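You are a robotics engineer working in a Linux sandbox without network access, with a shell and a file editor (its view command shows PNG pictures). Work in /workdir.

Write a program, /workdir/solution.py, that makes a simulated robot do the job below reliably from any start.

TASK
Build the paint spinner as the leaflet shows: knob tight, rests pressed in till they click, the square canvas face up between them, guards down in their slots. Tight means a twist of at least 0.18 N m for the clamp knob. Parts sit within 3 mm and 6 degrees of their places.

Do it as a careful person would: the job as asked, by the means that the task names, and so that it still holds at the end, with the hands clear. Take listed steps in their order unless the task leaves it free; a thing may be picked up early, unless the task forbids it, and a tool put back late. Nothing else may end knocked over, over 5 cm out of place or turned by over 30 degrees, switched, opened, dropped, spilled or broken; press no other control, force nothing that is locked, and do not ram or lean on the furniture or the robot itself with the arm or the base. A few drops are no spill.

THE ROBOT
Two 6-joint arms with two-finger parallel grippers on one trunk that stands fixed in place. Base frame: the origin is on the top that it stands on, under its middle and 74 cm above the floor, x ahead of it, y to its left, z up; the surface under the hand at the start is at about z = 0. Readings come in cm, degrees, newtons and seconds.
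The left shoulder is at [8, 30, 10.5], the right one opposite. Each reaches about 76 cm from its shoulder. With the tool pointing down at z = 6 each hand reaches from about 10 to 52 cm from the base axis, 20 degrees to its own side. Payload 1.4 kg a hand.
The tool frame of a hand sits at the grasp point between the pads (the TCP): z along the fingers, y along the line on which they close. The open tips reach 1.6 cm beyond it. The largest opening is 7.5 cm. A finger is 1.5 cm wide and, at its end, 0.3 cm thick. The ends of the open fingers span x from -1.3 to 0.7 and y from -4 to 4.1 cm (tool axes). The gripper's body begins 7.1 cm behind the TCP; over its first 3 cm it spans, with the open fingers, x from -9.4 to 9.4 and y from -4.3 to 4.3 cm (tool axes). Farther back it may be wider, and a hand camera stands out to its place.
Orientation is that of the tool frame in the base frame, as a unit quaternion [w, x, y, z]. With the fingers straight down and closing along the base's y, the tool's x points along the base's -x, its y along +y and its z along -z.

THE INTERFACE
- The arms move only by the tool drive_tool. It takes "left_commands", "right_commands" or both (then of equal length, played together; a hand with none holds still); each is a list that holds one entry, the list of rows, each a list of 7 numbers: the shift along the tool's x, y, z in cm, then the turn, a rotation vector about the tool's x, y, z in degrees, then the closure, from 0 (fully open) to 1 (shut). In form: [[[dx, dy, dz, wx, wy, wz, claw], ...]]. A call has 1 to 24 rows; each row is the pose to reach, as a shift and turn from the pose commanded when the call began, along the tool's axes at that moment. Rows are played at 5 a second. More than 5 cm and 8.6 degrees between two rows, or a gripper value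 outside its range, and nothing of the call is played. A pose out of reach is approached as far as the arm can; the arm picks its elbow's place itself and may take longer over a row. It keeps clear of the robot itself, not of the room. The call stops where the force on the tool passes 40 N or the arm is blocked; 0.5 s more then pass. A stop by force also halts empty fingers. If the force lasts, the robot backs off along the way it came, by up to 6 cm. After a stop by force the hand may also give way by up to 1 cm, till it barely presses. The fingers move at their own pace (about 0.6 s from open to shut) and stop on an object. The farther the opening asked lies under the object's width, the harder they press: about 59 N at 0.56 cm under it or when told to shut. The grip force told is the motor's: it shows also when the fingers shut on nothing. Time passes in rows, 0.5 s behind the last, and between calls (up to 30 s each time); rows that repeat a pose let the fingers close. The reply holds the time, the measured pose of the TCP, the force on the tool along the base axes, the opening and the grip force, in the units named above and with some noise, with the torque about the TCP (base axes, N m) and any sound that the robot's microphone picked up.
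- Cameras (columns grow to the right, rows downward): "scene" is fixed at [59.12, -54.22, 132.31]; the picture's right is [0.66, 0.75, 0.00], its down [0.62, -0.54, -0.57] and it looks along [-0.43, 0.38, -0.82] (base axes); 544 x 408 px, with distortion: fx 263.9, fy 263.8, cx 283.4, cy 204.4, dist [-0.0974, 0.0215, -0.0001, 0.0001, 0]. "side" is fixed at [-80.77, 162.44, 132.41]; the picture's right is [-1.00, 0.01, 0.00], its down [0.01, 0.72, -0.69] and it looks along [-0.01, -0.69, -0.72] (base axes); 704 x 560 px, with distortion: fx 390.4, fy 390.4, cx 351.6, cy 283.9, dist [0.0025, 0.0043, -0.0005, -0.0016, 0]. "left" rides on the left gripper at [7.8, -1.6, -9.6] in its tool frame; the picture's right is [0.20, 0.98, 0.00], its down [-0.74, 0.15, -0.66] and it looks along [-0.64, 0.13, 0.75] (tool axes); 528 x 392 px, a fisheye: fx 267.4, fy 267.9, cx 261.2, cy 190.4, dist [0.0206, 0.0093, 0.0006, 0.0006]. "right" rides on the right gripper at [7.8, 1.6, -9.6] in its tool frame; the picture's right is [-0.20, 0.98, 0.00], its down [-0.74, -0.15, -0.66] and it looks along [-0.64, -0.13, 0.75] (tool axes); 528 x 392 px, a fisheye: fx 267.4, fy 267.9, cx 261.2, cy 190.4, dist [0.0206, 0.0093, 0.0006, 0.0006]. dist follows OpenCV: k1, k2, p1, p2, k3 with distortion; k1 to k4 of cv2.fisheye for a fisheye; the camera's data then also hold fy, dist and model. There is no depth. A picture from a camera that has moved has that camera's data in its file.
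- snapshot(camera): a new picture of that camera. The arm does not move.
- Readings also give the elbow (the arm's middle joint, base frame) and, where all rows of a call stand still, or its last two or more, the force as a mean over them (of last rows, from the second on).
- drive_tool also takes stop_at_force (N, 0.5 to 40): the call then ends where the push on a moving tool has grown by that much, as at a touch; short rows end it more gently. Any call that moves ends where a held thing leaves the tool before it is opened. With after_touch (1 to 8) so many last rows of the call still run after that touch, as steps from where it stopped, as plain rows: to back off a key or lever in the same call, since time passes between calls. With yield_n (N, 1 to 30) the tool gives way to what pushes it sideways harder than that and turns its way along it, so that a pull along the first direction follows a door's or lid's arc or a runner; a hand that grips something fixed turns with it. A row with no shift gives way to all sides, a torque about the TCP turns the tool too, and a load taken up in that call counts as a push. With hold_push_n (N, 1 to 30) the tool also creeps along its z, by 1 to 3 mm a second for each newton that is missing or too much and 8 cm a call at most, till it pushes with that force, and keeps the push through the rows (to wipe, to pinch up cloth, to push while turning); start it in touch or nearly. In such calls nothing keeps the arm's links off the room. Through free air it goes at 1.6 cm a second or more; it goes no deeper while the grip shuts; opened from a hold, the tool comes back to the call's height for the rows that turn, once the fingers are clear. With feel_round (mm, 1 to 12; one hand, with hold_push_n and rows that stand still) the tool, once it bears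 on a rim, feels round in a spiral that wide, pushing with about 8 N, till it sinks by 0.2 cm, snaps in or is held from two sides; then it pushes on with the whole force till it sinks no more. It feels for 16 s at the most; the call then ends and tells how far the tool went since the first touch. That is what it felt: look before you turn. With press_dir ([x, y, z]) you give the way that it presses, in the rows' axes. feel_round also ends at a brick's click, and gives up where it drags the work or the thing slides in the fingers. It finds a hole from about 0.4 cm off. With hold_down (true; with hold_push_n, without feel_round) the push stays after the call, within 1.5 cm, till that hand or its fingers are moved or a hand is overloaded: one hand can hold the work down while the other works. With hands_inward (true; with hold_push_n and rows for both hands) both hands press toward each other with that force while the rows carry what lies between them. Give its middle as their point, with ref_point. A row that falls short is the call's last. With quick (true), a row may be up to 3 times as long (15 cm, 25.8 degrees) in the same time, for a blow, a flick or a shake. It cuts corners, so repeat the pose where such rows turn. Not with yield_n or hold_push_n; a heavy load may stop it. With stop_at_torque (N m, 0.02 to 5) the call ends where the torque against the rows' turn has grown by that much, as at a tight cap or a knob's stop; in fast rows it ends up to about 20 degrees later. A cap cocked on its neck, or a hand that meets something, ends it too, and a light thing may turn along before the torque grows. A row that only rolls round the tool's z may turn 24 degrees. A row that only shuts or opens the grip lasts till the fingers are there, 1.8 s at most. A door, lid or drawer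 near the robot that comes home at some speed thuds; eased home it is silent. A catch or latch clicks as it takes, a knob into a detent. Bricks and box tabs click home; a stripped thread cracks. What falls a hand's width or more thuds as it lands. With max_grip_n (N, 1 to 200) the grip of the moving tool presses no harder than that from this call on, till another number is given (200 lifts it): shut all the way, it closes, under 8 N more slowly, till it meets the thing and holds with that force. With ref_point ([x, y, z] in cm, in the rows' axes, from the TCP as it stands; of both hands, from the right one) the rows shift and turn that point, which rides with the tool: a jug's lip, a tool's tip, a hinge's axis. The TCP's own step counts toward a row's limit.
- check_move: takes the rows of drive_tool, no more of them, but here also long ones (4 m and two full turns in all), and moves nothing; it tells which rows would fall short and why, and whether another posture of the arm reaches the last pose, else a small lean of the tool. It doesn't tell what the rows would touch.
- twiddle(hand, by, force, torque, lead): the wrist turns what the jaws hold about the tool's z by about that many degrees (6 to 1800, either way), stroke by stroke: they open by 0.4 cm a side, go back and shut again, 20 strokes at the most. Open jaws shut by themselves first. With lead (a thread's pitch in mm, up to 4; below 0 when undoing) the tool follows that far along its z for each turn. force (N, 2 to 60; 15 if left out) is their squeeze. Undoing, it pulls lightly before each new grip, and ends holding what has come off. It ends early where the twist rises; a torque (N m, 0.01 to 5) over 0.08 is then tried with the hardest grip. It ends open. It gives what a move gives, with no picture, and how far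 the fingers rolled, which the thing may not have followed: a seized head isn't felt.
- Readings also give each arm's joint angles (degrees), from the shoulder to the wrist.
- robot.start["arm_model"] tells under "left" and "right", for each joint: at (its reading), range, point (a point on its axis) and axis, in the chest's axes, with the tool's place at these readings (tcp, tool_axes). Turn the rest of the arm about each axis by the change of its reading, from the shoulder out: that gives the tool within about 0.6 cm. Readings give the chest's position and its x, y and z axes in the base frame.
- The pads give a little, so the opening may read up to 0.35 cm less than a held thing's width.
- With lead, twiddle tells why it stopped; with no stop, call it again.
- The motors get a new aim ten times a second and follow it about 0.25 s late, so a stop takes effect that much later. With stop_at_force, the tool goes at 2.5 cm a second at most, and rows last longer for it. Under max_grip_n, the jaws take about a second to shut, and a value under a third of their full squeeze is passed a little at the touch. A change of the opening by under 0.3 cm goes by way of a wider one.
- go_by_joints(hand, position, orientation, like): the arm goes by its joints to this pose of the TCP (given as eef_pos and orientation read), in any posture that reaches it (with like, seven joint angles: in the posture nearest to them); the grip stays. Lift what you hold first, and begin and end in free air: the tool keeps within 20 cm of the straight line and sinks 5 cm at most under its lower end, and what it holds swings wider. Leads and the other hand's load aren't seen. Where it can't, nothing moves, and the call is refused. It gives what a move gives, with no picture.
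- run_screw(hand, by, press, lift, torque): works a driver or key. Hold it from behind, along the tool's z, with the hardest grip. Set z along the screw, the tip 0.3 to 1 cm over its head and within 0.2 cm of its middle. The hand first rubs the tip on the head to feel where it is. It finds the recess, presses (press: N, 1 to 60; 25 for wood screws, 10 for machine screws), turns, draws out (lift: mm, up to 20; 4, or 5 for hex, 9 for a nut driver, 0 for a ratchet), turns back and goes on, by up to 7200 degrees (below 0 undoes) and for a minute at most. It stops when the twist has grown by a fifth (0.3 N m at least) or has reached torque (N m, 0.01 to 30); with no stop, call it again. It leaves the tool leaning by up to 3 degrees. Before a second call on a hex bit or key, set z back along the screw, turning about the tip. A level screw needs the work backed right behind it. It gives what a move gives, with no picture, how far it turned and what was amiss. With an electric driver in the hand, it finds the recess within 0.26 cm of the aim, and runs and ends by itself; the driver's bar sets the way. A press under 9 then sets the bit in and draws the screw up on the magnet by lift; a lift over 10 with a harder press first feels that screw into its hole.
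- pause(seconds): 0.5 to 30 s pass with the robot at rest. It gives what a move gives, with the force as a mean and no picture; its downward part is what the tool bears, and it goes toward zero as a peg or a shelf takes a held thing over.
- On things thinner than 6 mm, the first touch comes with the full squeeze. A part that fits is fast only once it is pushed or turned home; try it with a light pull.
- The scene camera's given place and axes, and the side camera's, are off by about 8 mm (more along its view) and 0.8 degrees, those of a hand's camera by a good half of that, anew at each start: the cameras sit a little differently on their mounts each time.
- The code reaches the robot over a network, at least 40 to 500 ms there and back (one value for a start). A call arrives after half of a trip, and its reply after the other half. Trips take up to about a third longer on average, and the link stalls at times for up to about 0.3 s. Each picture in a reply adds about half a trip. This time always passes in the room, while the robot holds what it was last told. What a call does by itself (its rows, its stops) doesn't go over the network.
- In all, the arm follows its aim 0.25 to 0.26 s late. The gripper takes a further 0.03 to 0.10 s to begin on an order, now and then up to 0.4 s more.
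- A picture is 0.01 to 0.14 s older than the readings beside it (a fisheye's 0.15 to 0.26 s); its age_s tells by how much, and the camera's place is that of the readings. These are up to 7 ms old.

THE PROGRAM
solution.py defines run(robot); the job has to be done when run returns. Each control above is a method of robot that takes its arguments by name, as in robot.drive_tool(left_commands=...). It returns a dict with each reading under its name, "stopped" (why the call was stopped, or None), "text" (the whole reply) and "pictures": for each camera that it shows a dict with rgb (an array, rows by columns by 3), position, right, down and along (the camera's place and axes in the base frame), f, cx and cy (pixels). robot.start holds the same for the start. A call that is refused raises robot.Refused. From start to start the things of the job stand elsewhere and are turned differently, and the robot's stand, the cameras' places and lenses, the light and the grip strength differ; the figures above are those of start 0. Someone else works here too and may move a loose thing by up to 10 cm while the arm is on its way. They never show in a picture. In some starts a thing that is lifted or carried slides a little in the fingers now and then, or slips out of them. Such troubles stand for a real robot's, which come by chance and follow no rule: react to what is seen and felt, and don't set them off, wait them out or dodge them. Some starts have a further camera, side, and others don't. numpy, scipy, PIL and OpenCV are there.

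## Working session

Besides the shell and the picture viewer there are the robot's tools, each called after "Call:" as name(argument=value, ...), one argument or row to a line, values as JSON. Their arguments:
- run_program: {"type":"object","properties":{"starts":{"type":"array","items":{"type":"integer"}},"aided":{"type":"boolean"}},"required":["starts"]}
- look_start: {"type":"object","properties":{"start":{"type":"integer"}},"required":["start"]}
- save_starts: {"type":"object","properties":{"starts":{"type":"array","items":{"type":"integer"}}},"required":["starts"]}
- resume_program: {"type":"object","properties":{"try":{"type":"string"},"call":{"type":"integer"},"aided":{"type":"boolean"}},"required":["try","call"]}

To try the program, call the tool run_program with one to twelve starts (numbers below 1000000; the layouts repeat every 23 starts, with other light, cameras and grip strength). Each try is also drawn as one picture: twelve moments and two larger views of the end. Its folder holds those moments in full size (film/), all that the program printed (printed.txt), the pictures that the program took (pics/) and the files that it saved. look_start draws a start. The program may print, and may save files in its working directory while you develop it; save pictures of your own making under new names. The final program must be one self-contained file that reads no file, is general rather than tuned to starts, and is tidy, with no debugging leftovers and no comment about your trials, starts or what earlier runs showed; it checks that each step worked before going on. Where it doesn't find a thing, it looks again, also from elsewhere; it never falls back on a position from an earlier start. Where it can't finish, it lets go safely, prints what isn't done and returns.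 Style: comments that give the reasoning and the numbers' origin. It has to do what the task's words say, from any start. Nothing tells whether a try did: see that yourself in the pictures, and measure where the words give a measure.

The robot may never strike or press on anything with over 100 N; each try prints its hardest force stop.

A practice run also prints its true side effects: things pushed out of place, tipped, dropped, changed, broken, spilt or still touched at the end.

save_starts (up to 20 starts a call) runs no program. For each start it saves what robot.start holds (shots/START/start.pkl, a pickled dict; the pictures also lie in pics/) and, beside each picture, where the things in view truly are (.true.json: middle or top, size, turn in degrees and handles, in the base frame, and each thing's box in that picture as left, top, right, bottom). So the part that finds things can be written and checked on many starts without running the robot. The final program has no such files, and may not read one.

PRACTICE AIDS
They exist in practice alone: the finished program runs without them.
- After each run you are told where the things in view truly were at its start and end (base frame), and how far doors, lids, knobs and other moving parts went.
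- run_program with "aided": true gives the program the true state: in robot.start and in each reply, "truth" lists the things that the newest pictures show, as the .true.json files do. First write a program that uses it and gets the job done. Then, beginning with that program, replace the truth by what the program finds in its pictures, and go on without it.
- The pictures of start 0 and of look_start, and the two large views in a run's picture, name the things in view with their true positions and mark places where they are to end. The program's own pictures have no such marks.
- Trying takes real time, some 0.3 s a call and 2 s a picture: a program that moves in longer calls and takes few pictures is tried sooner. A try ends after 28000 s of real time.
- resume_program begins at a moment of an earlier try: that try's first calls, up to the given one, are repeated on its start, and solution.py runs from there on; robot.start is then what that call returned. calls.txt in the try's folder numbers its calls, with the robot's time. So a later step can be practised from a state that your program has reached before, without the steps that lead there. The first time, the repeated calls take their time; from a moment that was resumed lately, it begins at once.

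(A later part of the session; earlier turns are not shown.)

```bash
cd /workdir && wc -l dev/src/*.py && ls dev dev/x runs | head -150
```

```text
  220 dev/src/10_geom.py
  281 dev/src/20_arm.py
  266 dev/src/30_view.py
  236 dev/src/40_parts.py
  361 dev/src/50_bench.py
  229 dev/src/60_hands.py
 1593 total
dev:
S.pkl
a.png
all.py
b.png
ba1.pkl
ba2.pkl
build.py
c.png
collect.py
data
ed.py
fake.py
harness.py
lg.py
lib.py
moves.py
replay.py
rp.py
src
t1.py
t1.txt
t10.py
t2.py
t3.py
t4.py
t5.py
t6.py
t7.py
t8.py
t9.py
two.sh
x

dev/x:
ba1.py
ba2.py
ba3.py
ba4.py
ba5.py
ba6.py
ba7.py
cam0.py
close.py
e1.py
e2.py
e3.py
e4.py
e5.py
e6.py
e7.py
fing.py
lib0.py
noclose.py

runs:
003_start3
004_start3
005_start10
005_start3
005_start5
006_start10
007_start0
007_start3
008_start1
008_start12
008_start13
008_start15
008_start2
008_start5
008_start8
008_start9
009_start15
009_start5
010_start0
010_start10
010_start5
010_start7
011_start0
011_start10
011_start5
011_start7
012_start0
012_start10
013_start0
013_start10
```

```bash
cd /workdir && cat dev/src/10_geom.py
```

```text
"""Builds the paint spinner: bearing, spacer, bearing, hub, black arm, orange arm,
knob, four rests, canvas, four guards.

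Lengths are in cm, angles in degrees and forces in newtons, in the robot's base frame.
"""
import functools
import itertools

import cv2
import numpy as np
from scipy import ndimage
from scipy.optimize import least_squares
from scipy.spatial.distance import cdist
from scipy.spatial.transform import Rotation

UP = np.array([0.0, 0.0, 1.0])


class Trouble(Exception):
    """A step did not work; the text says what was seen or felt."""


class Lost(Trouble):
    """A part is not where it was: it has been moved, or has slipped from the fingers."""


# ---------------------------------------------------------------- geometry
# A pose is a 4 x 4 matrix. All helpers take stacks of them as well.

def turn(axis, angle):
    """The pose that turns about coordinate axis 0, 1 or 2."""
    a = np.radians(angle)
    pose = np.zeros(np.shape(a) + (4, 4)) + np.eye(4)
    i, j = (axis + 1) % 3, (axis + 2) % 3
    pose[..., i, i] = pose[..., j, j] = np.cos(a)
    pose[..., j, i] = np.sin(a)
    pose[..., i, j] = -np.sin(a)
    return pose


def shift(vector):
    pose = np.zeros(np.shape(vector)[:-1] + (4, 4)) + np.eye(4)
    pose[..., :3, 3] = vector
    return pose


def twist(six):
    """The pose made of a shift and a rotation vector."""
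    pose = shift(six[:3])
    pose[:3, :3] = cv2.Rodrigues(np.radians(six[3:]))[0]
    return pose


def untwist(pose):
    return np.r_[pose[:3, 3], Rotation.from_matrix(pose[:3, :3]).as_rotvec(degrees=True)]


def inverse(pose):
    return np.linalg.inv(pose)


def place(pose, points):
    """Points given in the frame of a pose, in the frame around it."""
    if np.ndim(points) == 1:
        return pose[..., :3, :3] @ np.asarray(points, float) + pose[..., :3, 3]
    return points @ np.swapaxes(pose[..., :3, :3], -1, -2) + pose[..., None, :3, 3]


def norm(vectors):
    return np.linalg.norm(vectors, axis=-1)


def unit(vectors):
    return vectors / (norm(vectors)[..., None] + 1e-12)


def wrap(angle, period=360):
    return (angle + period / 2) % period - period / 2


def heading(vector):
    return np.degrees(np.arctan2(vector[..., 1], vector[..., 0]))


def tilt(pose):
    """How far the z axis of a pose is from straight up."""
    return np.degrees(np.arccos(np.clip(pose[..., 2, 2], -1, 1)))


def upright(point, yaw=0.0):
    return shift(point) @ turn(2, yaw)


def between(a, b, share):
    return a @ twist(share * untwist(inverse(a) @ b))


def grid(*axes):
    """All combinations of the values given, one in each row."""
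    return np.stack(np.meshgrid(*axes, indexing="ij"), -1).reshape(-1, len(axes)).astype(float)


def hand_down(yaw, lean=0.0, toward=0.0):
    """The tool pointing down, its camera facing `yaw`, then leant to point `toward`."""
    return turn(2, toward) @ turn(1, -lean) @ turn(2, yaw - toward) @ turn(1, 180)


def solve(residuals, start, rounds=6):
    """Gauss-Newton steps; returns the solution and its information matrix."""
    x = np.array(start, float)
    for _ in range(rounds):
        r = residuals(x)
        jac = np.array([residuals(x + 1e-4 * e) - r for e in np.eye(len(x))]).T / 1e-4
        step = np.linalg.lstsq(jac, -r, rcond=None)[0]
        x += step
        if np.abs(step).max() < 2e-3:
            break
    return x, jac.T @ jac


class Solid:
    """A box or an upright cylinder about the origin of a pose, to be kept clear of."""

    def __init__(self, pose, half, is_round=False):
        self.pose, self.half, self.is_round = pose, np.array(half, float), is_round
        self.inward = inverse(pose)

    @classmethod
    def spanning(cls, low, high, frame=np.eye(4)):
        low, high = np.array(low, float), np.array(high, float)
        return cls(frame @ shift((low + high) / 2), np.abs(high - low) / 2)

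    def distance(self, points):
        p = place(self.inward, points)
        if self.is_round:
            d = np.stack([np.hypot(p[..., 0], p[..., 1]), np.abs(p[..., 2])], -1) - self.half[1:]
        else:
            d = np.abs(p) - self.half
        return norm(np.maximum(d, 0)) + np.minimum(d.max(-1), 0)

    def hides(self, eye, points):
        a = place(self.inward, eye)
        d = place(self.inward, points) - a + 1e-9
        near, far = (-self.half - a) / d, (self.half - a) / d
        enter, leave = np.minimum(near, far).max(-1), np.maximum(near, far).min(-1)
        return (enter < leave) & (enter < 1) & (leave > 0)


# -------------------------------------------------------------- kinematics
# The links are those of robot.start["arm_model"], with its idle third joint left out
# and the left arm's mirrored joints counted in the sense of the right arm's.

SIDE = {"left": 1, "right": -1}
LINKS = np.array([[6, 0, 10.5], [2, 0, 0], [0, 0, 26.404], [24.5, 0, 6], [0, 0, -7.4], [0, 0, 0]])
SHOULDER_Y = 30.0
TCP = np.array([4.4, 0, 16.63])
Q_MIN = np.array([-148, -88, 2, -88, -88, -118.0])
Q_MAX = np.array([148, 118, 175, 88, 88, 118.0])


def chain(hand, q, link_errors=0.0):
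    """The frames of the six joints and, last, that of the tool."""
    links = LINKS + link_errors
    turns = (turn(2, q[..., 0]), turn(1, q[..., 1]), turn(1, q[..., 2] - 90), turn(1, q[..., 3] - 90),
             turn(0, -q[..., 4]), turn(1, 180) @ turn(2, q[..., 5]))
    frames = [shift([0, SHOULDER_Y * SIDE[hand], 0])]
    for link, joint in zip(links, turns):
        frames.append(frames[-1] @ shift(link) @ joint)
    return frames[1:] + [frames[-1] @ shift(TCP)]


def joints_of(hand, pose):
    """The elbow-up joint angles that read as this tool pose; NaN out of reach."""
    wrist = place(pose, -TCP) - LINKS[0] - [0, SHOULDER_Y * SIDE[hand], 0]
    swing = heading(wrist)
    local = turn(2, -swing) @ pose
    sideways = np.degrees(np.arcsin(np.clip(-local[..., 1, 2], -1, 1)))
    pitch = np.arctan2(-local[..., 0, 2], -local[..., 2, 2])
    rolled = turn(1, 180) @ turn(0, sideways) @ turn(1, -np.degrees(pitch)) @ local
    out = norm(wrist[..., :2]) - LINKS[1, 0] - LINKS[4, 2] * np.sin(pitch)
    high = wrist[..., 2] - LINKS[4, 2] * np.cos(pitch)
    upper, fore = norm(LINKS[2]), norm(LINKS[3])
    c = (out ** 2 + high ** 2 - upper ** 2 - fore ** 2) / (2 * upper * fore)
    bend = np.arccos(np.where(np.abs(c) <= 1, c, np.nan))
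    shoulder = np.degrees(np.arctan2(out, high) - np.arctan2(fore * np.sin(bend), upper + fore * c))
    elbow = np.degrees(bend + np.arctan2(LINKS[3, 2], LINKS[3, 0]))
    return np.stack([swing, shoulder, elbow, np.degrees(pitch) + 180 - shoulder - elbow, sideways,
                     heading(rolled[..., :3, 0])], -1)


def sag(q):
    """How far gravity bends each joint beyond its reading: the moments of the links' weights (N m)
    times the joints' give (degrees to the N m), as fitted to hand-camera pictures."""
    upper, fore, wrist = np.radians(np.cumsum(q[..., 1:4], -1) - [0, 13.8, 0]).T
    moments = np.cumsum([1.6 * np.sin(wrist), 5.1 * np.sin(fore), 8.6 * np.sin(upper)], 0)[::-1].T
    return moments * [0.046, 0.04, 0.19] @ np.eye(3, 6, 1)


def room_in_joints(q):
    """Degrees left to the nearest joint stop; negative out of reach."""
    return np.nan_to_num(np.minimum(q - Q_MIN, Q_MAX - q).min(-1), nan=-99)


@functools.lru_cache(maxsize=None)
def hand_balls(hand, opening):
    """The hand as balls (x, y, z, radius) in the tool frame: the two wedge-shaped fingers (their outline
    is FINGER_EDGES) at one or several openings, the gripper's body, the camera and the wrist."""
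    balls = []
    for z in (1.42, 0.7, -0.2, -1.2, -2.4, -3.6, -4.9, -6.2):
        r = np.interp(z, [-7, -4.9, -1.2, 1.4], [1.3, 1.2, 0.4, 0.18])
        back = np.interp(z, [-7, 1.4], [-8.2, -0.75])
        for x in np.linspace(back + r, 0.58 - r, int((0.58 - back) / (0.7 + r)) + 1):
            balls += [(x, s * (width / 2 + r), z, r) for s, width in grid([-1, 1], np.unique(opening))]
    balls += [(x, y, -8.6, 1.6) for x, y in grid([-8, -5.6, -3.2, -0.8], [-2.8, 0, 2.8])]
    y = -1.6 * SIDE[hand]
    balls += [(7.9, y, -9.7, 2.3), (4.6, y / 2, -12.3, 1.5), (1.5, 0, -14, 1.5)]
    balls += [(-4.4, 0, -12, 3.4), (-4.4, 0, -16.6, 4.4)]
    return np.array(balls)
```

```bash
cd /workdir && cat dev/src/20_arm.py
```

```text
# ------------------------------------------------------------------ an arm

# What is wrong with an arm's readings, as one vector: six joint offsets, a shift of each
# link (the first moves the whole arm) and the shift and turn of the camera on its mount.
# The spreads follow the task's figures: 2 to 6 degrees at the hand, 4 mm at the camera.
OFFSETS, LINK_ERRORS, MOUNT_ERROR = slice(0, 6), slice(6, 24), slice(24, 30)
ERROR_SPREAD = np.r_[0.4, 0.4, 0.6, 3, 2.5, 3, 0.9, 0.9, 0.25, [0.12] * 15, 0.45, 0.3, 0.45, [0.3] * 3]
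# How far each joint trails its command by friction, in the direction that it last went.
FRICTION = np.array([0.1, 0.18, 0.15, 0.42, 0.45, 0.45])
FULL_OPEN = 7.5


def camera_mount(hand):
    """The hand camera in the tool frame, as the task gives it (right, down, along)."""
    s = SIDE[hand]
    pose = shift([7.82, -1.62 * s, -9.6])
    axes = [[0.2029 * s, -0.7388, -0.6427], [0.9792, 0.153 * s, 0.1332 * s], [0, -0.6564, 0.7544]]
    pose[:3, :3] = Rotation.from_matrix(axes).as_matrix()
    return pose


class Arm:
    """Moves one arm by true poses: its readings are corrected by `errors`."""

    def __init__(self, robot, hand, solids):
        self.robot, self.hand, self.solids = robot, hand, solids
        self.other, self.coarse = None, [None]
        self.errors = np.zeros(len(ERROR_SPREAD))
        self.colour_cast = np.zeros(2)
        self.foot = LINKS[0] * [1, 0, 0] + [0, SHOULDER_Y * SIDE[hand], 0]
        self.load = np.zeros((0, 4))
        self.opening = FULL_OPEN
        self.take_readings(robot.start)
        self.read_mount = inverse(chain(hand, self.q)[-1]) @ pose_of_picture(robot.start["pictures"][hand])
        self.command = self.aim = self.q
        self.last_way = np.zeros(6)
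        self.droop = np.zeros(6)

    # Readings and model

    def take_readings(self, reply):
        self.reply = reply
        a, s = reply[self.hand + "_joint angles"], -SIDE[self.hand]
        rough = np.array([s * a[0], a[1], a[3], a[4], s * (a[5] - 90), s * a[6]])
        # The angles come rounded to 0.1 degree; the finer position makes up for that.
        tip = np.array(reply[self.hand + "_eef_pos"])
        self.q = solve(lambda q: np.r_[(q - rough) / 0.03, (chain(self.hand, q)[-1][:3, 3] - tip) / 0.01],
                       rough, 1)[0]
        self.width = reply[self.hand + "_grip_width"]
        self.force = np.array(reply.get(self.hand + "_mean force", reply[self.hand + "_wrist_force"]))

    def frames(self, q, errors=None):
        e = self.errors if errors is None else errors
        return chain(self.hand, q + e[OFFSETS] + sag(q), e[LINK_ERRORS].reshape(6, 3))

    def tool(self, q=None):
        return self.frames(self.q if q is None else q)[-1]

    def mount(self, errors=None):
        return camera_mount(self.hand) @ twist((self.errors if errors is None else errors)[MOUNT_ERROR])

    def joints_for(self, pose):
        """The readings at which the tool truly has this pose."""
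        back = shift(-self.errors[LINK_ERRORS][:3])
        wanted = joints_of(self.hand, back @ pose)
        q = wanted - self.errors[OFFSETS] - sag(wanted)
        return q + wanted - joints_of(self.hand, back @ self.tool(q))

    def jacobian(self, q, point=(0, 0, 0)):
        """How a point of the tool moves, in cm for a degree of each joint."""
        here = place(self.tool(q), np.array(point))
        return (place(self.tool(q + 0.01 * np.eye(6)), np.array(point)) - here).T / 0.01

    # Keeping clear

    def balls(self, q, opening=None, load=None):
        """Centres and radii of balls that cover upper arm and forearm (12), the fifth joint's motor,
        which stands out 10 cm in front of the wrist (2), then hand and load."""
        f = self.frames(q)
        held = np.vstack([hand_balls(self.hand, max(self.width, self.opening) if opening is None else opening),
                          self.load if load is None else load])
        upper = np.outer(np.linspace(0.2, 1, 5), LINKS[2])
        fore = np.c_[np.linspace(0, 24.5, 7), np.zeros(7), np.full(7, 6.0)]
        motor = np.array([[4, 0, -3.5], [7.3, 0, -7.4]])
        centres = np.concatenate([place(f[1], upper), place(f[2], fore), place(f[3], motor), place(f[6], held[:, :3])], -2)
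        return centres, np.r_[4, 3.6, 3.6, 4.2, 5.5, 5.2, 4.6, 3.6, 3.4, 3.4, 3.8, 4.6, 4, 4.4, held[:, 3]]

    def clearance(self, q, opening=None, load=None, ignore=()):
        """The least distance to the room, the parts, the other arm and the arm's own foot."""
        centres, radii = self.balls(np.nan_to_num(q), opening, load)
        hand = centres[..., 11:, :]
        gaps = np.full(centres.shape[:-1], 20.0)
        own = np.minimum(Solid(shift(self.foot + 4 * UP), [3.8, 3.8, 4], True).distance(hand),
                         Solid(shift(self.foot + 11 * UP), [6, 6, 4.5], True).distance(hand))
        for i in range(4):
            own = np.minimum(own, norm(hand - centres[..., i, None, :]) - radii[i] - 0.5)
        gaps[..., 11:] = own
        gaps = (gaps - radii).min(-1)
        middle = centres[..., 12:, :].reshape(-1, 3).mean(0)
        extent = (norm(centres - middle) + radii)[centres[..., 2] - radii < 20].max(initial=0)
        for name, solid in self.solids.items():
            is_near = solid.half.max() > 15 or solid.distance(middle) < extent + 5
            if is_near and not name.startswith(tuple(ignore)):
                gaps = np.minimum(gaps, (solid.distance(centres) - radii).min(-1))
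        if "other arm" not in ignore:
            gaps = np.minimum(gaps, self.other.gap_to(centres, radii))
        # With the wrist over the shoulder's axis, the robot may swing the whole arm round.
        wrist = place(turn(2, -q[..., 0]), self.frames(q)[5][..., None, :3, 3] - self.foot)
        return np.where((room_in_joints(q) > 0.7) & (wrist[..., 0, 0] > 10), gaps, -99)

    def gap_to(self, centres, radii):
        """The distance from this arm, taken as fewer and larger balls, to the other arm's balls."""
        if self.coarse[0] is not self.q:
            own, sizes = self.balls(self.q)
            kept = []
            for i in np.argsort(-sizes):
                if np.all(norm(own[i] - own[kept]) + sizes[i] > np.maximum(sizes[kept], 1.0) + 0.5):
                    kept.append(i)
            self.coarse = self.q, own[kept], np.maximum(sizes[kept], 1.0) + 0.5
        _, own, sizes = self.coarse
        gaps = cdist(centres.reshape(-1, 3), own) - sizes
        return (gaps.min(1).reshape(centres.shape[:-1]) - radii).min(-1)

    def hides(self, eye, points):
        """Whether this arm is in the way between the other hand's camera and each point."""
        centres, radii = self.balls(self.q, self.width, np.zeros((0, 4)))
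        if norm(centres - eye).min() < 3:
            return np.zeros(len(points), bool)
        rays, offsets = unit(points - eye), centres - eye
        along = np.clip(rays @ offsets.T, 0, norm(points - eye)[:, None] - 0.3)
        return (norm(offsets - along[..., None] * rays[:, None]) < radii + 0.3).any(1)

    def find_way(self, goal, opening, margin):
        """Corners of a free way in joint space, from two trees grown toward each other, or None.
        Close to either end the way may be as near to things as that end is."""
        ends = np.array([self.aim, goal])
        end_tips = self.tool(ends)[:, :3, 3]
        end_gaps = np.array([self.clearance(np.clip(self.aim, Q_MIN + 1, Q_MAX - 1)) - 0.4,
                             self.clearance(goal, opening) - 0.15])

        def free(a, b):
            q = np.clip(np.linspace(a, b, int(np.abs(b - a).max() / 2.5) + 3), Q_MIN + 1, Q_MAX - 1)
            away = norm(self.tool(q)[:, None, :3, 3] - end_tips)
            gaps = self.clearance(q)
            if opening is not None:
                gaps = np.where(away[:, 0] < away[:, 1], gaps, self.clearance(q, opening))
            return np.all(gaps >= np.minimum(margin, (end_gaps + 0.2 * away).min(1)))

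        rng = np.random.default_rng(0)
        trees = [[[ends[0]]], [[ends[1]]]]
        if free(*ends):
            return list(ends)
        for attempt in range(250):
            via = ends[0] + rng.uniform(-0.1, 1.1) * (ends[1] - ends[0])
            via += rng.normal([0, -8, -4, -10, 0, 0], np.array([5, 8, 8, 12, 10, 15]) * (1 + attempt / 40))
            if attempt % 4 == 3:
                via = ends[attempt // 4 % 2] + rng.normal([0, -2, -3, -2, 0, 0], 4)
            via = np.clip(via, Q_MIN + 2, Q_MAX - 2)
            found = []
            for tree in trees:
                nearest = min(tree, key=lambda branch: norm(branch[-1] - via))
                for branch in [tree[0]] + [nearest] * (nearest is not tree[0]):
                    if free(branch[-1], via):
                        tree.append(branch + [via])
                        found.append(branch)
                        break
            if len(found) == 2:
                return found[0] + [via] + found[1][::-1]
        return None

    # Moving

    def send(self, commands, openings=None, **options):
        """Plays joint commands as rows. Returns whether a stop that `options` ask for ended them."""
        openings = np.broadcast_to(self.opening if openings is None else openings, len(commands))
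        # Twenty rows of 8 degrees stay under the half turn that a rotation vector can hold.
        for first in range(0, len(commands), 20):
            part = np.clip(commands[first:first + 20], Q_MIN + 0.1, Q_MAX - 0.1)
            poses = inverse(chain(self.hand, self.command)[-1]) @ chain(self.hand, part)[-1]
            claws = np.clip(1 - openings[first:first + 20] / FULL_OPEN, 0, 1)
            rows = [[*untwist(pose).tolist(), float(claw)] for pose, claw in zip(poses, claws)]
            self.take_readings(self.robot.drive_tool(**{self.hand + "_commands": [rows]}, **options))
            self.command, self.opening = part[-1], float(openings[first + len(part) - 1])
            stopped = self.reply["stopped"]
            if stopped:
                self.forget_command()
                if "left the tool" in stopped:
                    raise Lost(stopped)
                if not any(name.startswith("stop_at") for name in options):
                    raise Trouble(stopped)
                return True
        return False

    def forget_command(self):
        """After a stop the robot takes the measured pose as the commanded one."""
        self.command = self.aim = self.q
        self.last_way = np.zeros(6)
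        self.droop = np.zeros(6)

    def follow(self, path, rest=0, openings=None, **options):
        """Goes through joint angles, leading each joint by its friction so that it keeps up."""
        commands = []
        for q in path:
            self.last_way = np.clip(self.last_way + (q - self.aim) / 0.08, -1, 1)
            self.aim = q
            commands.append(q + self.droop + FRICTION * self.last_way)
        return self.send(np.array(commands + commands[-1:] * rest), openings, **options)

    def paced(self, path, step):
        """Rows along a finely sampled path, at most `step` cm or 7 degrees each, eased at both ends."""
        poses = chain(self.hand, path)[-1]
        moves = inverse(poses[:-1]) @ poses[1:]
        angles = np.degrees(Rotation.from_matrix(moves[:, :3, :3]).magnitude())
        rows = np.max([norm(moves[:, :3, 3]) / step, angles / min(6.8, 4 * step),
                       np.abs(np.diff(path, axis=0)).max(1) / 10], 0)
        done = np.r_[0, np.cumsum(rows + 1e-9)]
        pace = np.r_[0.35, 0.7, np.ones(max(0, int(np.ceil(done[-1] - 2)))), 0.65, 0.3]
        at = np.cumsum(pace) / pace.sum() * done[-1]
        return np.stack([np.interp(at, done, joint) for joint in path.T], -1)

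    def travel(self, goal, opening=None, rest=0, way=None):
        """Goes to joint angles by a free way; slower with a load, so that it keeps its seat.
        The fingers go to their new opening where they have most room."""
        for margin in (2.5, 1.2, 0.4):
            way = way or self.find_way(goal, opening, margin)
        if not way:
            raise Trouble(f"no free way for the {self.hand} arm")
        rows = self.paced(np.vstack([np.linspace(a, b, 30) for a, b in zip(way, way[1:])]), 2.8 if len(self.load) else 4.0)
        if opening is not None:
            room = self.clearance(rows, tuple(np.linspace(self.width, opening, 5).round(1))).clip(max=2)
            room = ndimage.minimum_filter1d(room, 4, origin=-2)
            opening = np.where(np.arange(len(rows) + rest) < room.argmax(), self.opening, opening)
        self.follow(rows, rest, opening)

    def straight(self, pose, step=1.0, rest=0, opening=None, **options):
        """Takes the tool to a pose along a line."""
        start = self.tool(self.aim)
        path = self.joints_for(np.array([between(start, pose, s) for s in np.linspace(0, 1, 13)]))
        if room_in_joints(path).min() < -3:
            raise Trouble(f"a straight move leaves the {self.hand} arm's reach")
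        return self.follow(self.paced(path, step), rest, opening, **options)

    def settle(self, pose, point=(0, 0, 0), within=0.06, rounds=4):
        """Brings a point of the tool over where it would be at `pose`, going by the readings.
        The three big joints stick and jump on small steps, so the wrist does the last 4 mm."""
        point = np.array(point, float)
        for _ in range(rounds):
            miss = place(pose, point) - place(self.tool(), point)
            if norm(miss[:2]) < within and abs(miss[2]) < 0.3:
                break
            jac, step = self.jacobian(self.q, point), np.zeros(6)
            if norm(miss[:2]) > 0.4 or abs(miss[2]) > 0.3:
                step[:3] = np.linalg.solve(jac[:, :3], miss)
            else:
                use = jac[:2, 3:5]
                step[3:5] = np.linalg.solve(use.T @ use + 0.004 * np.eye(2), use.T @ miss[:2])
                step[np.abs(step) * norm(jac[:2].T) < 0.03] = 0
            self.accept_position()
            self.follow(np.linspace(self.q, self.q + step, 4)[1:], 2)
        self.accept_position()

    def accept_position(self):
        """In free air, puts what the arm is off its aim down to droop, which later moves make up for."""
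        self.droop = np.clip(self.droop + self.aim - self.q, -4, 4)
        self.aim = self.q

    def grip(self, opening, force=200):
        self.send(np.array([self.command] * 2), opening, max_grip_n=force)
        return self.width

    def look(self):
        """A picture from this hand. It is 0.2 s old, about the age of the last readings, so its
        joint angles are taken as the mean of those and the ones that come with it."""
        picture = self.robot.snapshot(camera=self.hand)["pictures"][self.hand]
        q = joints_of(self.hand, pose_of_picture(picture) @ inverse(self.read_mount))
        return self.view_of(picture, (q + self.q) / 2 if np.abs(q - self.q).max() < 0.5 else q)

    def view_of(self, picture, q):
        return View(picture, self, q)
```

```bash
cd /workdir && cat dev/src/30_view.py
```

```text
# ---------------------------------------------------------------- pictures

def pose_of_picture(picture):
    pose = shift(picture["position"])
    axes = np.array([picture["right"], picture["down"], picture["along"]]).T
    pose[:3, :3] = Rotation.from_matrix(axes).as_matrix()
    return pose


def sample(image, pixels):
    """Image values at a rows-by-columns array of fractional pixels."""
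    p = pixels.astype(np.float32)
    return cv2.remap(image, p[..., 0], p[..., 1], cv2.INTER_LINEAR, borderMode=cv2.BORDER_CONSTANT)


class View:
    """A fisheye picture from a hand, and the true pose of the camera that took it."""

    def __init__(self, picture, arm, q):
        self.rgb, self.arm, self.q, self.width = picture["rgb"], arm, q, arm.width
        self.focal = np.array([picture["f"], picture["fy"]])
        self.centre = np.array([picture["cx"], picture["cy"]])
        self.lens = np.r_[np.array(picture["dist"])[::-1], 1]
        self.smooth = cv2.GaussianBlur(self.rgb.astype(np.uint16) * 64, (0, 0), 0.6)
        self.update_pose()

    def update_pose(self):
        self.pose = self.arm.tool(self.q) @ self.arm.mount()
        self.clear = self.clear_of_hand(self.width)
        # How far (cm) the camera may be from that pose: what the calibration leaves.
        self.doubt = 0.15

    @property
    def eye(self):
        return self.pose[:3, 3]

    def pixels(self, points, pose=None):
        p = place(inverse(self.pose if pose is None else pose), points)
        r = np.hypot(p[..., 0], p[..., 1]) + 1e-9
        angle = np.arctan2(r, p[..., 2])
        return p[..., :2] * (angle * np.polyval(self.lens, angle ** 2) / r)[..., None] * self.focal + self.centre

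    def rays(self, pixels):
        m = (np.asarray(pixels, float) - self.centre) / self.focal
        angle = bent = norm(m) + 1e-9
        for _ in range(5):
            angle = bent / np.polyval(self.lens, angle ** 2)
        local = np.concatenate([m * (np.sin(angle) / bent)[..., None], np.cos(angle)[..., None]], -1)
        return local @ self.pose[:3, :3].T

    def at_height(self, pixels, z):
        rays = self.rays(pixels)
        return self.eye + rays * ((z - self.eye[2]) / np.minimum(rays[..., 2], -0.02))[..., None]

    def clear_of_hand(self, opening):
        """1 where the picture shows neither its black corners nor the hand itself."""
        clear = np.zeros(self.rgb.shape[:2], np.uint8)
        cv2.circle(clear, tuple(int(c) for c in self.centre), int(1.1 * self.focal[0]), 1, -1)
        mount, y = self.arm.mount(), opening / 2
        # Cross-sections of a finger: z, x of its back edge, thickness.
        cuts = [(1.6, -0.75, 0.33), (-1.25, -3.1, 0.8), (-5.2, -6.5, 2.6), (-7.3, -7, 2.6)]
        shapes = [np.array([(x, s * (y + t), z) for z, back, thick in pair
                            for x, t in ((0.58, 0), (0.58, thick), (back, 0), (back, 0.3))])
                  for s in (-1, 1) for pair in zip(cuts, cuts[1:])]
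        shapes.append(grid([0.6, -3], np.linspace(-5, 5, 9), [-6.3, -12]))
        for corners in shapes:
            hull = cv2.convexHull(np.round(self.pixels(corners, mount)).astype(np.int32))
            cv2.fillConvexPoly(clear, hull, 0)
        return cv2.erode(clear, np.ones((5, 5), np.uint8), borderValue=0)

    def shows(self, points, pose=None):
        p = np.round(self.pixels(points, pose)).astype(int)
        rows, columns = self.clear.shape
        return self.clear[np.clip(p[..., 1], 0, rows - 1), np.clip(p[..., 0], 0, columns - 1)] > 0

    def likeness(self, tint, colours):
        logs = np.log(colours + 8)
        r, b = (logs[..., k] - logs[..., 1] - cast for k, cast in zip((0, 2), self.arm.colour_cast))
        return TINTS[tint](r, b, colours[..., 1])

    def plan(self, image, frame, half, scale):
        """`image` laid out on the x-y plane of `frame`, `scale` px to the cm, rows along x."""
        axis = np.arange(-half, half, 1 / scale)
        coarse = np.linspace(axis[0], axis[-1], 41)
        pixels = self.pixels(place(frame, grid(coarse, coarse, [0]))).reshape(41, 41, 2).astype(np.float32)
        index = grid(*[np.linspace(0, 40, len(axis))] * 2).T.reshape(2, len(axis), -1)
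        pixels = np.stack([ndimage.map_coordinates(pixels[..., k], index, order=1) for k in (0, 1)], -1)
        return sample(image, pixels), sample(self.clear, pixels) > 0


# ------------------------------------------------------------- calibration

# The straight edges of the right hand's fingers that its camera sees in outline, triangulated
# from pictures at several openings: two ends (tool frame, fingers shut), which finger, and on
# which side (in y) the air is. The left hand is the mirror image.
FINGER_EDGES = [
    ((0.57, -0.38, 1.00), (0.60, -0.75, -1.25), -1, -1), ((0.60, -0.75, -1.25), (0.57, -2.34, -4.97), -1, -1),
    ((0.57, -2.34, -4.97), (0.40, -2.51, -7.15), -1, -1), ((0.51, 0.40, 1.06), (0.54, 0.79, -1.21), 1, 1),
    ((0.54, 0.79, -1.21), (0.55, 2.58, -5.50), 1, 1), ((0.55, 2.58, -5.50), (0.49, 2.58, -6.45), 1, 1),
    ((0.51, -0.06, 1.60), (-0.71, 0.02, 1.34), -1, 1), ((-0.71, 0.02, 1.34), (-5.34, -0.25, -3.86), -1, 1),
    ((0.51, 0.06, 1.60), (-0.71, -0.02, 1.34), 1, -1), ((-0.71, -0.02, 1.34), (-5.34, 0.25, -3.86), 1, -1)]

# The spinner base in its own frame (origin on the bench under the pin), measured from pictures.
TRAY_Z, SEAT_Z, PIN_TOP = 1.4, 2.5, 5.6
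BASE_HALF, POST_INNER, POST_TOP, SLOT_AT = 12.8, 10.1, 7.5, 11.8
# The paint marks printed on its tray, as the leaflet also shows them: x, y and area.
MARKS = np.array([
    (10.89, -3.55, 0.59), (8.64, 2.00, 1.09), (8.76, -1.44, 0.10), (8.15, -4.30, 0.10), (5.71, 7.04, 1.16),
    (6.42, -5.40, 0.42), (6.53, -2.88, 0.12), (4.56, 0.26, 0.42), (3.87, -1.00, 0.13), (3.04, 5.40, 0.11),
    (3.03, -5.77, 0.12), (2.76, -10.28, 0.41), (0.17, 6.39, 1.05), (-0.82, -5.90, 2.39), (-2.77, 5.01, 0.25),
    (-2.90, -7.02, 0.24), (-4.19, -11.38, 0.42), (-4.83, -9.67, 0.17), (-7.55, -5.13, 0.09),
    (-9.09, 4.50, 0.12), (-11.49, 7.23, 0.52)])
MARK_POINTS = np.c_[MARKS[:, :2], np.full(len(MARKS), TRAY_Z)]


def measure_fingers(view):
    """Where the camera sits relative to the open fingers, from their dark outline.
    Returns the mount's error and a matrix that weighs deviations from it, or None."""
    mirror = np.array([1, -SIDE[view.arm.hand], 1])
    points, along, air = [], [], []
    for a, b, finger, side in FINGER_EDGES:
        a, b = np.array(a), np.array(b)
        for share in np.linspace(0.15, 0.82, int(2 * norm(b - a)) + 2):
            points.append(mirror * (a + share * (b - a) + [0, finger * view.width / 2, 0]))
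            along.append(mirror * (b - a))
            air.append(side * mirror[1])
    points, air, nominal = np.array(points), np.array(air), camera_mount(view.arm.hand)
    tangents = unit(view.pixels(points + 0.01 * np.array(along), nominal) - view.pixels(points, nominal))
    normals = np.c_[tangents[:, 1], -tangents[:, 0]] * air[:, None]
    grey = view.rgb.astype(np.float32).mean(2)
    soft = cv2.GaussianBlur(np.log(grey + 10), (0, 0), 2)
    shifts = grid(*[np.arange(-1.5, 1.51, 0.15)] * 3)
    tried = view.pixels(points, nominal @ shift(shifts))
    contrast = np.minimum(sample(soft, tried + 3 * normals) - sample(soft, tried - 3 * normals), 0.6)
    error = np.r_[shifts[contrast.sum(1).argmax()], 0, 0, 0]
    for reach in (8, 5, 3, 2):
        at, steps = view.pixels(points, nominal @ twist(error)), np.arange(-reach, reach + 0.01, 0.2)
        profile = sample(grey, at[:, None] + steps[:, None] * normals[:, None])
        found = at + normals * steps[ndimage.gaussian_filter1d(profile, 4, order=1).argmax(1), None]

        def misses(e):
            return ((view.pixels(points, nominal @ twist(e)) - found) * normals).sum(1)

        fit = least_squares(lambda e: np.r_[misses(e), 0.3 * e / ERROR_SPREAD[MOUNT_ERROR]], error,
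                            loss="cauchy", f_scale=reach / 4)
        error = fit.x
    if np.mean(np.abs(misses(error)) < 0.8) < 0.75:
        return None
    # The outline itself is known to about 0.3 mm and 0.15 degree.
    spread = 0.25 * inverse(fit.jac.T @ fit.jac) + np.diag([0.03] * 3 + [0.15] * 3) ** 2
    return error, inverse(np.linalg.cholesky(spread))


def measure_colour_cast(views, base):
    """How far a camera's colours are off, from the bench's wood in front of and beside the base."""
    points = place(base, grid(np.arange(-32, 12), np.arange(-40, 40), [0]))
    colours = np.vstack([sample(view.rgb, view.pixels(points)[None])[0, view.shows(points)] for view in views])
    logs = np.log(colours[(colours.max(1) < 245) & (colours[:, 1] > 110)] + 8.0)
    offsets, cast = logs[:, [0, 2]] - logs[:, [1]] - WOOD, np.zeros(2)
    for radius in (0.3, 0.14, 0.1, 0.07):
        cast = np.median(offsets[norm(offsets - cast) < radius], 0)
    return cast


def find_spots(view, frame, half, scale):
    """Bright spots on a blue-grey ground about the origin of `frame`: places (base frame) and areas."""
    plan, shown = view.plan(view.rgb, frame, half, scale)
    ground = cv2.medianBlur(plan, int(2.1 * scale) * 2 + 1).astype(np.float32)
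    excess = cv2.GaussianBlur((plan - ground).max(2), (0, 0), 0.8)
    spoilt = ~shown | (plan.sum(2) < 0.6 * ground.sum(2)) | (ground[..., 2] < ground[..., 0])
    labels = ndimage.label(excess > 15)[0]
    spots = []
    for number, box in enumerate(ndimage.find_objects(labels), 1):
        box = tuple(slice(max(s.start - 4, 0), s.stop + 4) for s in box)
        inside = labels[box] == number
        peak = excess[box][inside].max()
        if peak < 25 or max(inside.shape) > 4 * scale or spoilt[box][ndimage.binary_dilation(inside, iterations=3)].any():
            continue
        weight = np.clip((excess[box] / peak - 0.3) / 0.4, 0, 1) * inside
        middle = (np.array(ndimage.center_of_mass(weight)) + [box[0].start, box[1].start]) / scale - half
        spots.append([*place(frame, np.r_[middle, 0]), weight.sum() / scale ** 2])
    spots = np.reshape(spots, (-1, 4))
    return spots[:, :3], spots[:, 3]


def guess_base(view):
    """The rough pose of the base, from any two spots that could be two of its larger marks."""
    ahead = view.at_height([view.centre[0], 90], TRAY_Z)
    spots, areas = find_spots(view, shift(ahead), 30, 9)
    best, best_score = None, 5.5
    for i, j in itertools.combinations(np.flatnonzero(MARKS[:, 2] > 0.55), 2):
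        span = MARK_POINTS[j] - MARK_POINTS[i]
        like = [np.flatnonzero(np.abs(np.log(areas / MARKS[k, 2])) < 0.6) for k in (i, j)]
        for a, b in itertools.product(*like):
            if abs(norm(spots[b] - spots[a]) / norm(span) - 1) < 0.12:
                pose = (upright((spots[a] + spots[b]) / 2, heading(spots[b] - spots[a]) - heading(span))
                        @ shift(-(MARK_POINTS[i] + MARK_POINTS[j]) / 2))
                gaps = norm(place(pose, MARK_POINTS)[:, None] - spots).min(1)
                score = np.exp(-(gaps / 0.6) ** 2).sum()
                if score > best_score:
                    best, best_score = pose, score
    return best


class Sighting:
    """The base as one picture shows it: its pose in the camera's frame, and how sure that is."""

    def __init__(self, view, seen, information, marks):
        self.view, self.seen, self.information, self.marks = view, seen, information, marks


def sight_base(view, base, slack=(0.2, 0.3), least=4):
    """Fits the marks to the spots in a picture. `slack` is how far (cm, degrees) the base may
    seem off `base`. Returns None unless at least `least` marks fit to a pixel."""
    seen, taken = inverse(view.pose) @ base, view.pose
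    prior, error = np.repeat(slack, 3), np.zeros(6)
    for gate in (0.8, 0.5, 0.3) if slack[0] > 0.5 else (0.55,):
        view.pose = base @ inverse(seen @ twist(error))
        spots, areas = find_spots(view, base @ shift(TRAY_Z * UP), 13, 13)
        pixels, view.pose = view.pixels(spots), taken
        if len(spots) < least:
            return None
        gaps = norm(place(base, MARK_POINTS)[:, None] - spots)
        nearest = gaps.argmin(1)
        # A mark that is partly hidden has the wrong area, and its middle would mislead.
        used = (gaps.min(1) < gate) & (np.abs(areas[nearest] - MARKS[:, 2]) < 0.13 + 0.17 * MARKS[:, 2])

        def misses(e):
            return view.pixels(MARK_POINTS[used], inverse(seen @ twist(e))) - pixels[nearest[used]]

        while True:
            if used.sum() < min(least, 6):
                return None
            error, information = solve(lambda e: np.r_[misses(e).ravel() / 0.25, e / prior], error)
            off = norm(misses(error))
            if off.max() < 0.8:
                break
            used[np.flatnonzero(used)[off.argmax()]] = False
    if used.sum() < least:
        return None
    return Sighting(view, seen @ twist(error), information - np.diag(0.99 / prior ** 2), used.sum())


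def calibrate(arm, fingers, sightings, base, base_is_known):
    """Sets the arm's errors so that all its sightings show the base in one place; returns that
    place. The first arm to be calibrated settles where the base is, and the second goes by it."""
    q = np.array([s.view.q for s in sightings])
    # Gear play and the age of a picture leave about 0.7 mm and 0.15 degree that no model explains.
    play = np.diag([0.07] * 3 + [0.15] * 3) ** 2
    weights = [inverse(np.linalg.cholesky(inverse(s.information) + play)) for s in sightings]

    def moved_base(x):
        return base @ upright([x[-3], x[-2], 0], x[-1])

    def residuals(x):
        errors = x[:-3]
        expected = inverse(arm.frames(q, errors)[-1] @ arm.mount(errors)) @ moved_base(x)
        misses = [w @ untwist(inverse(s.seen) @ e) for w, s, e in zip(weights, sightings, expected)]
        return np.concatenate(misses + [errors / ERROR_SPREAD, fingers[1] @ (errors[MOUNT_ERROR] - fingers[0]),
                                        x[-3:] / (0.001 if base_is_known else 20)])

    x = solve(residuals, np.r_[arm.errors, 0, 0, 0], 3)[0]
    arm.errors = x[:-3]
    return moved_base(x)
```

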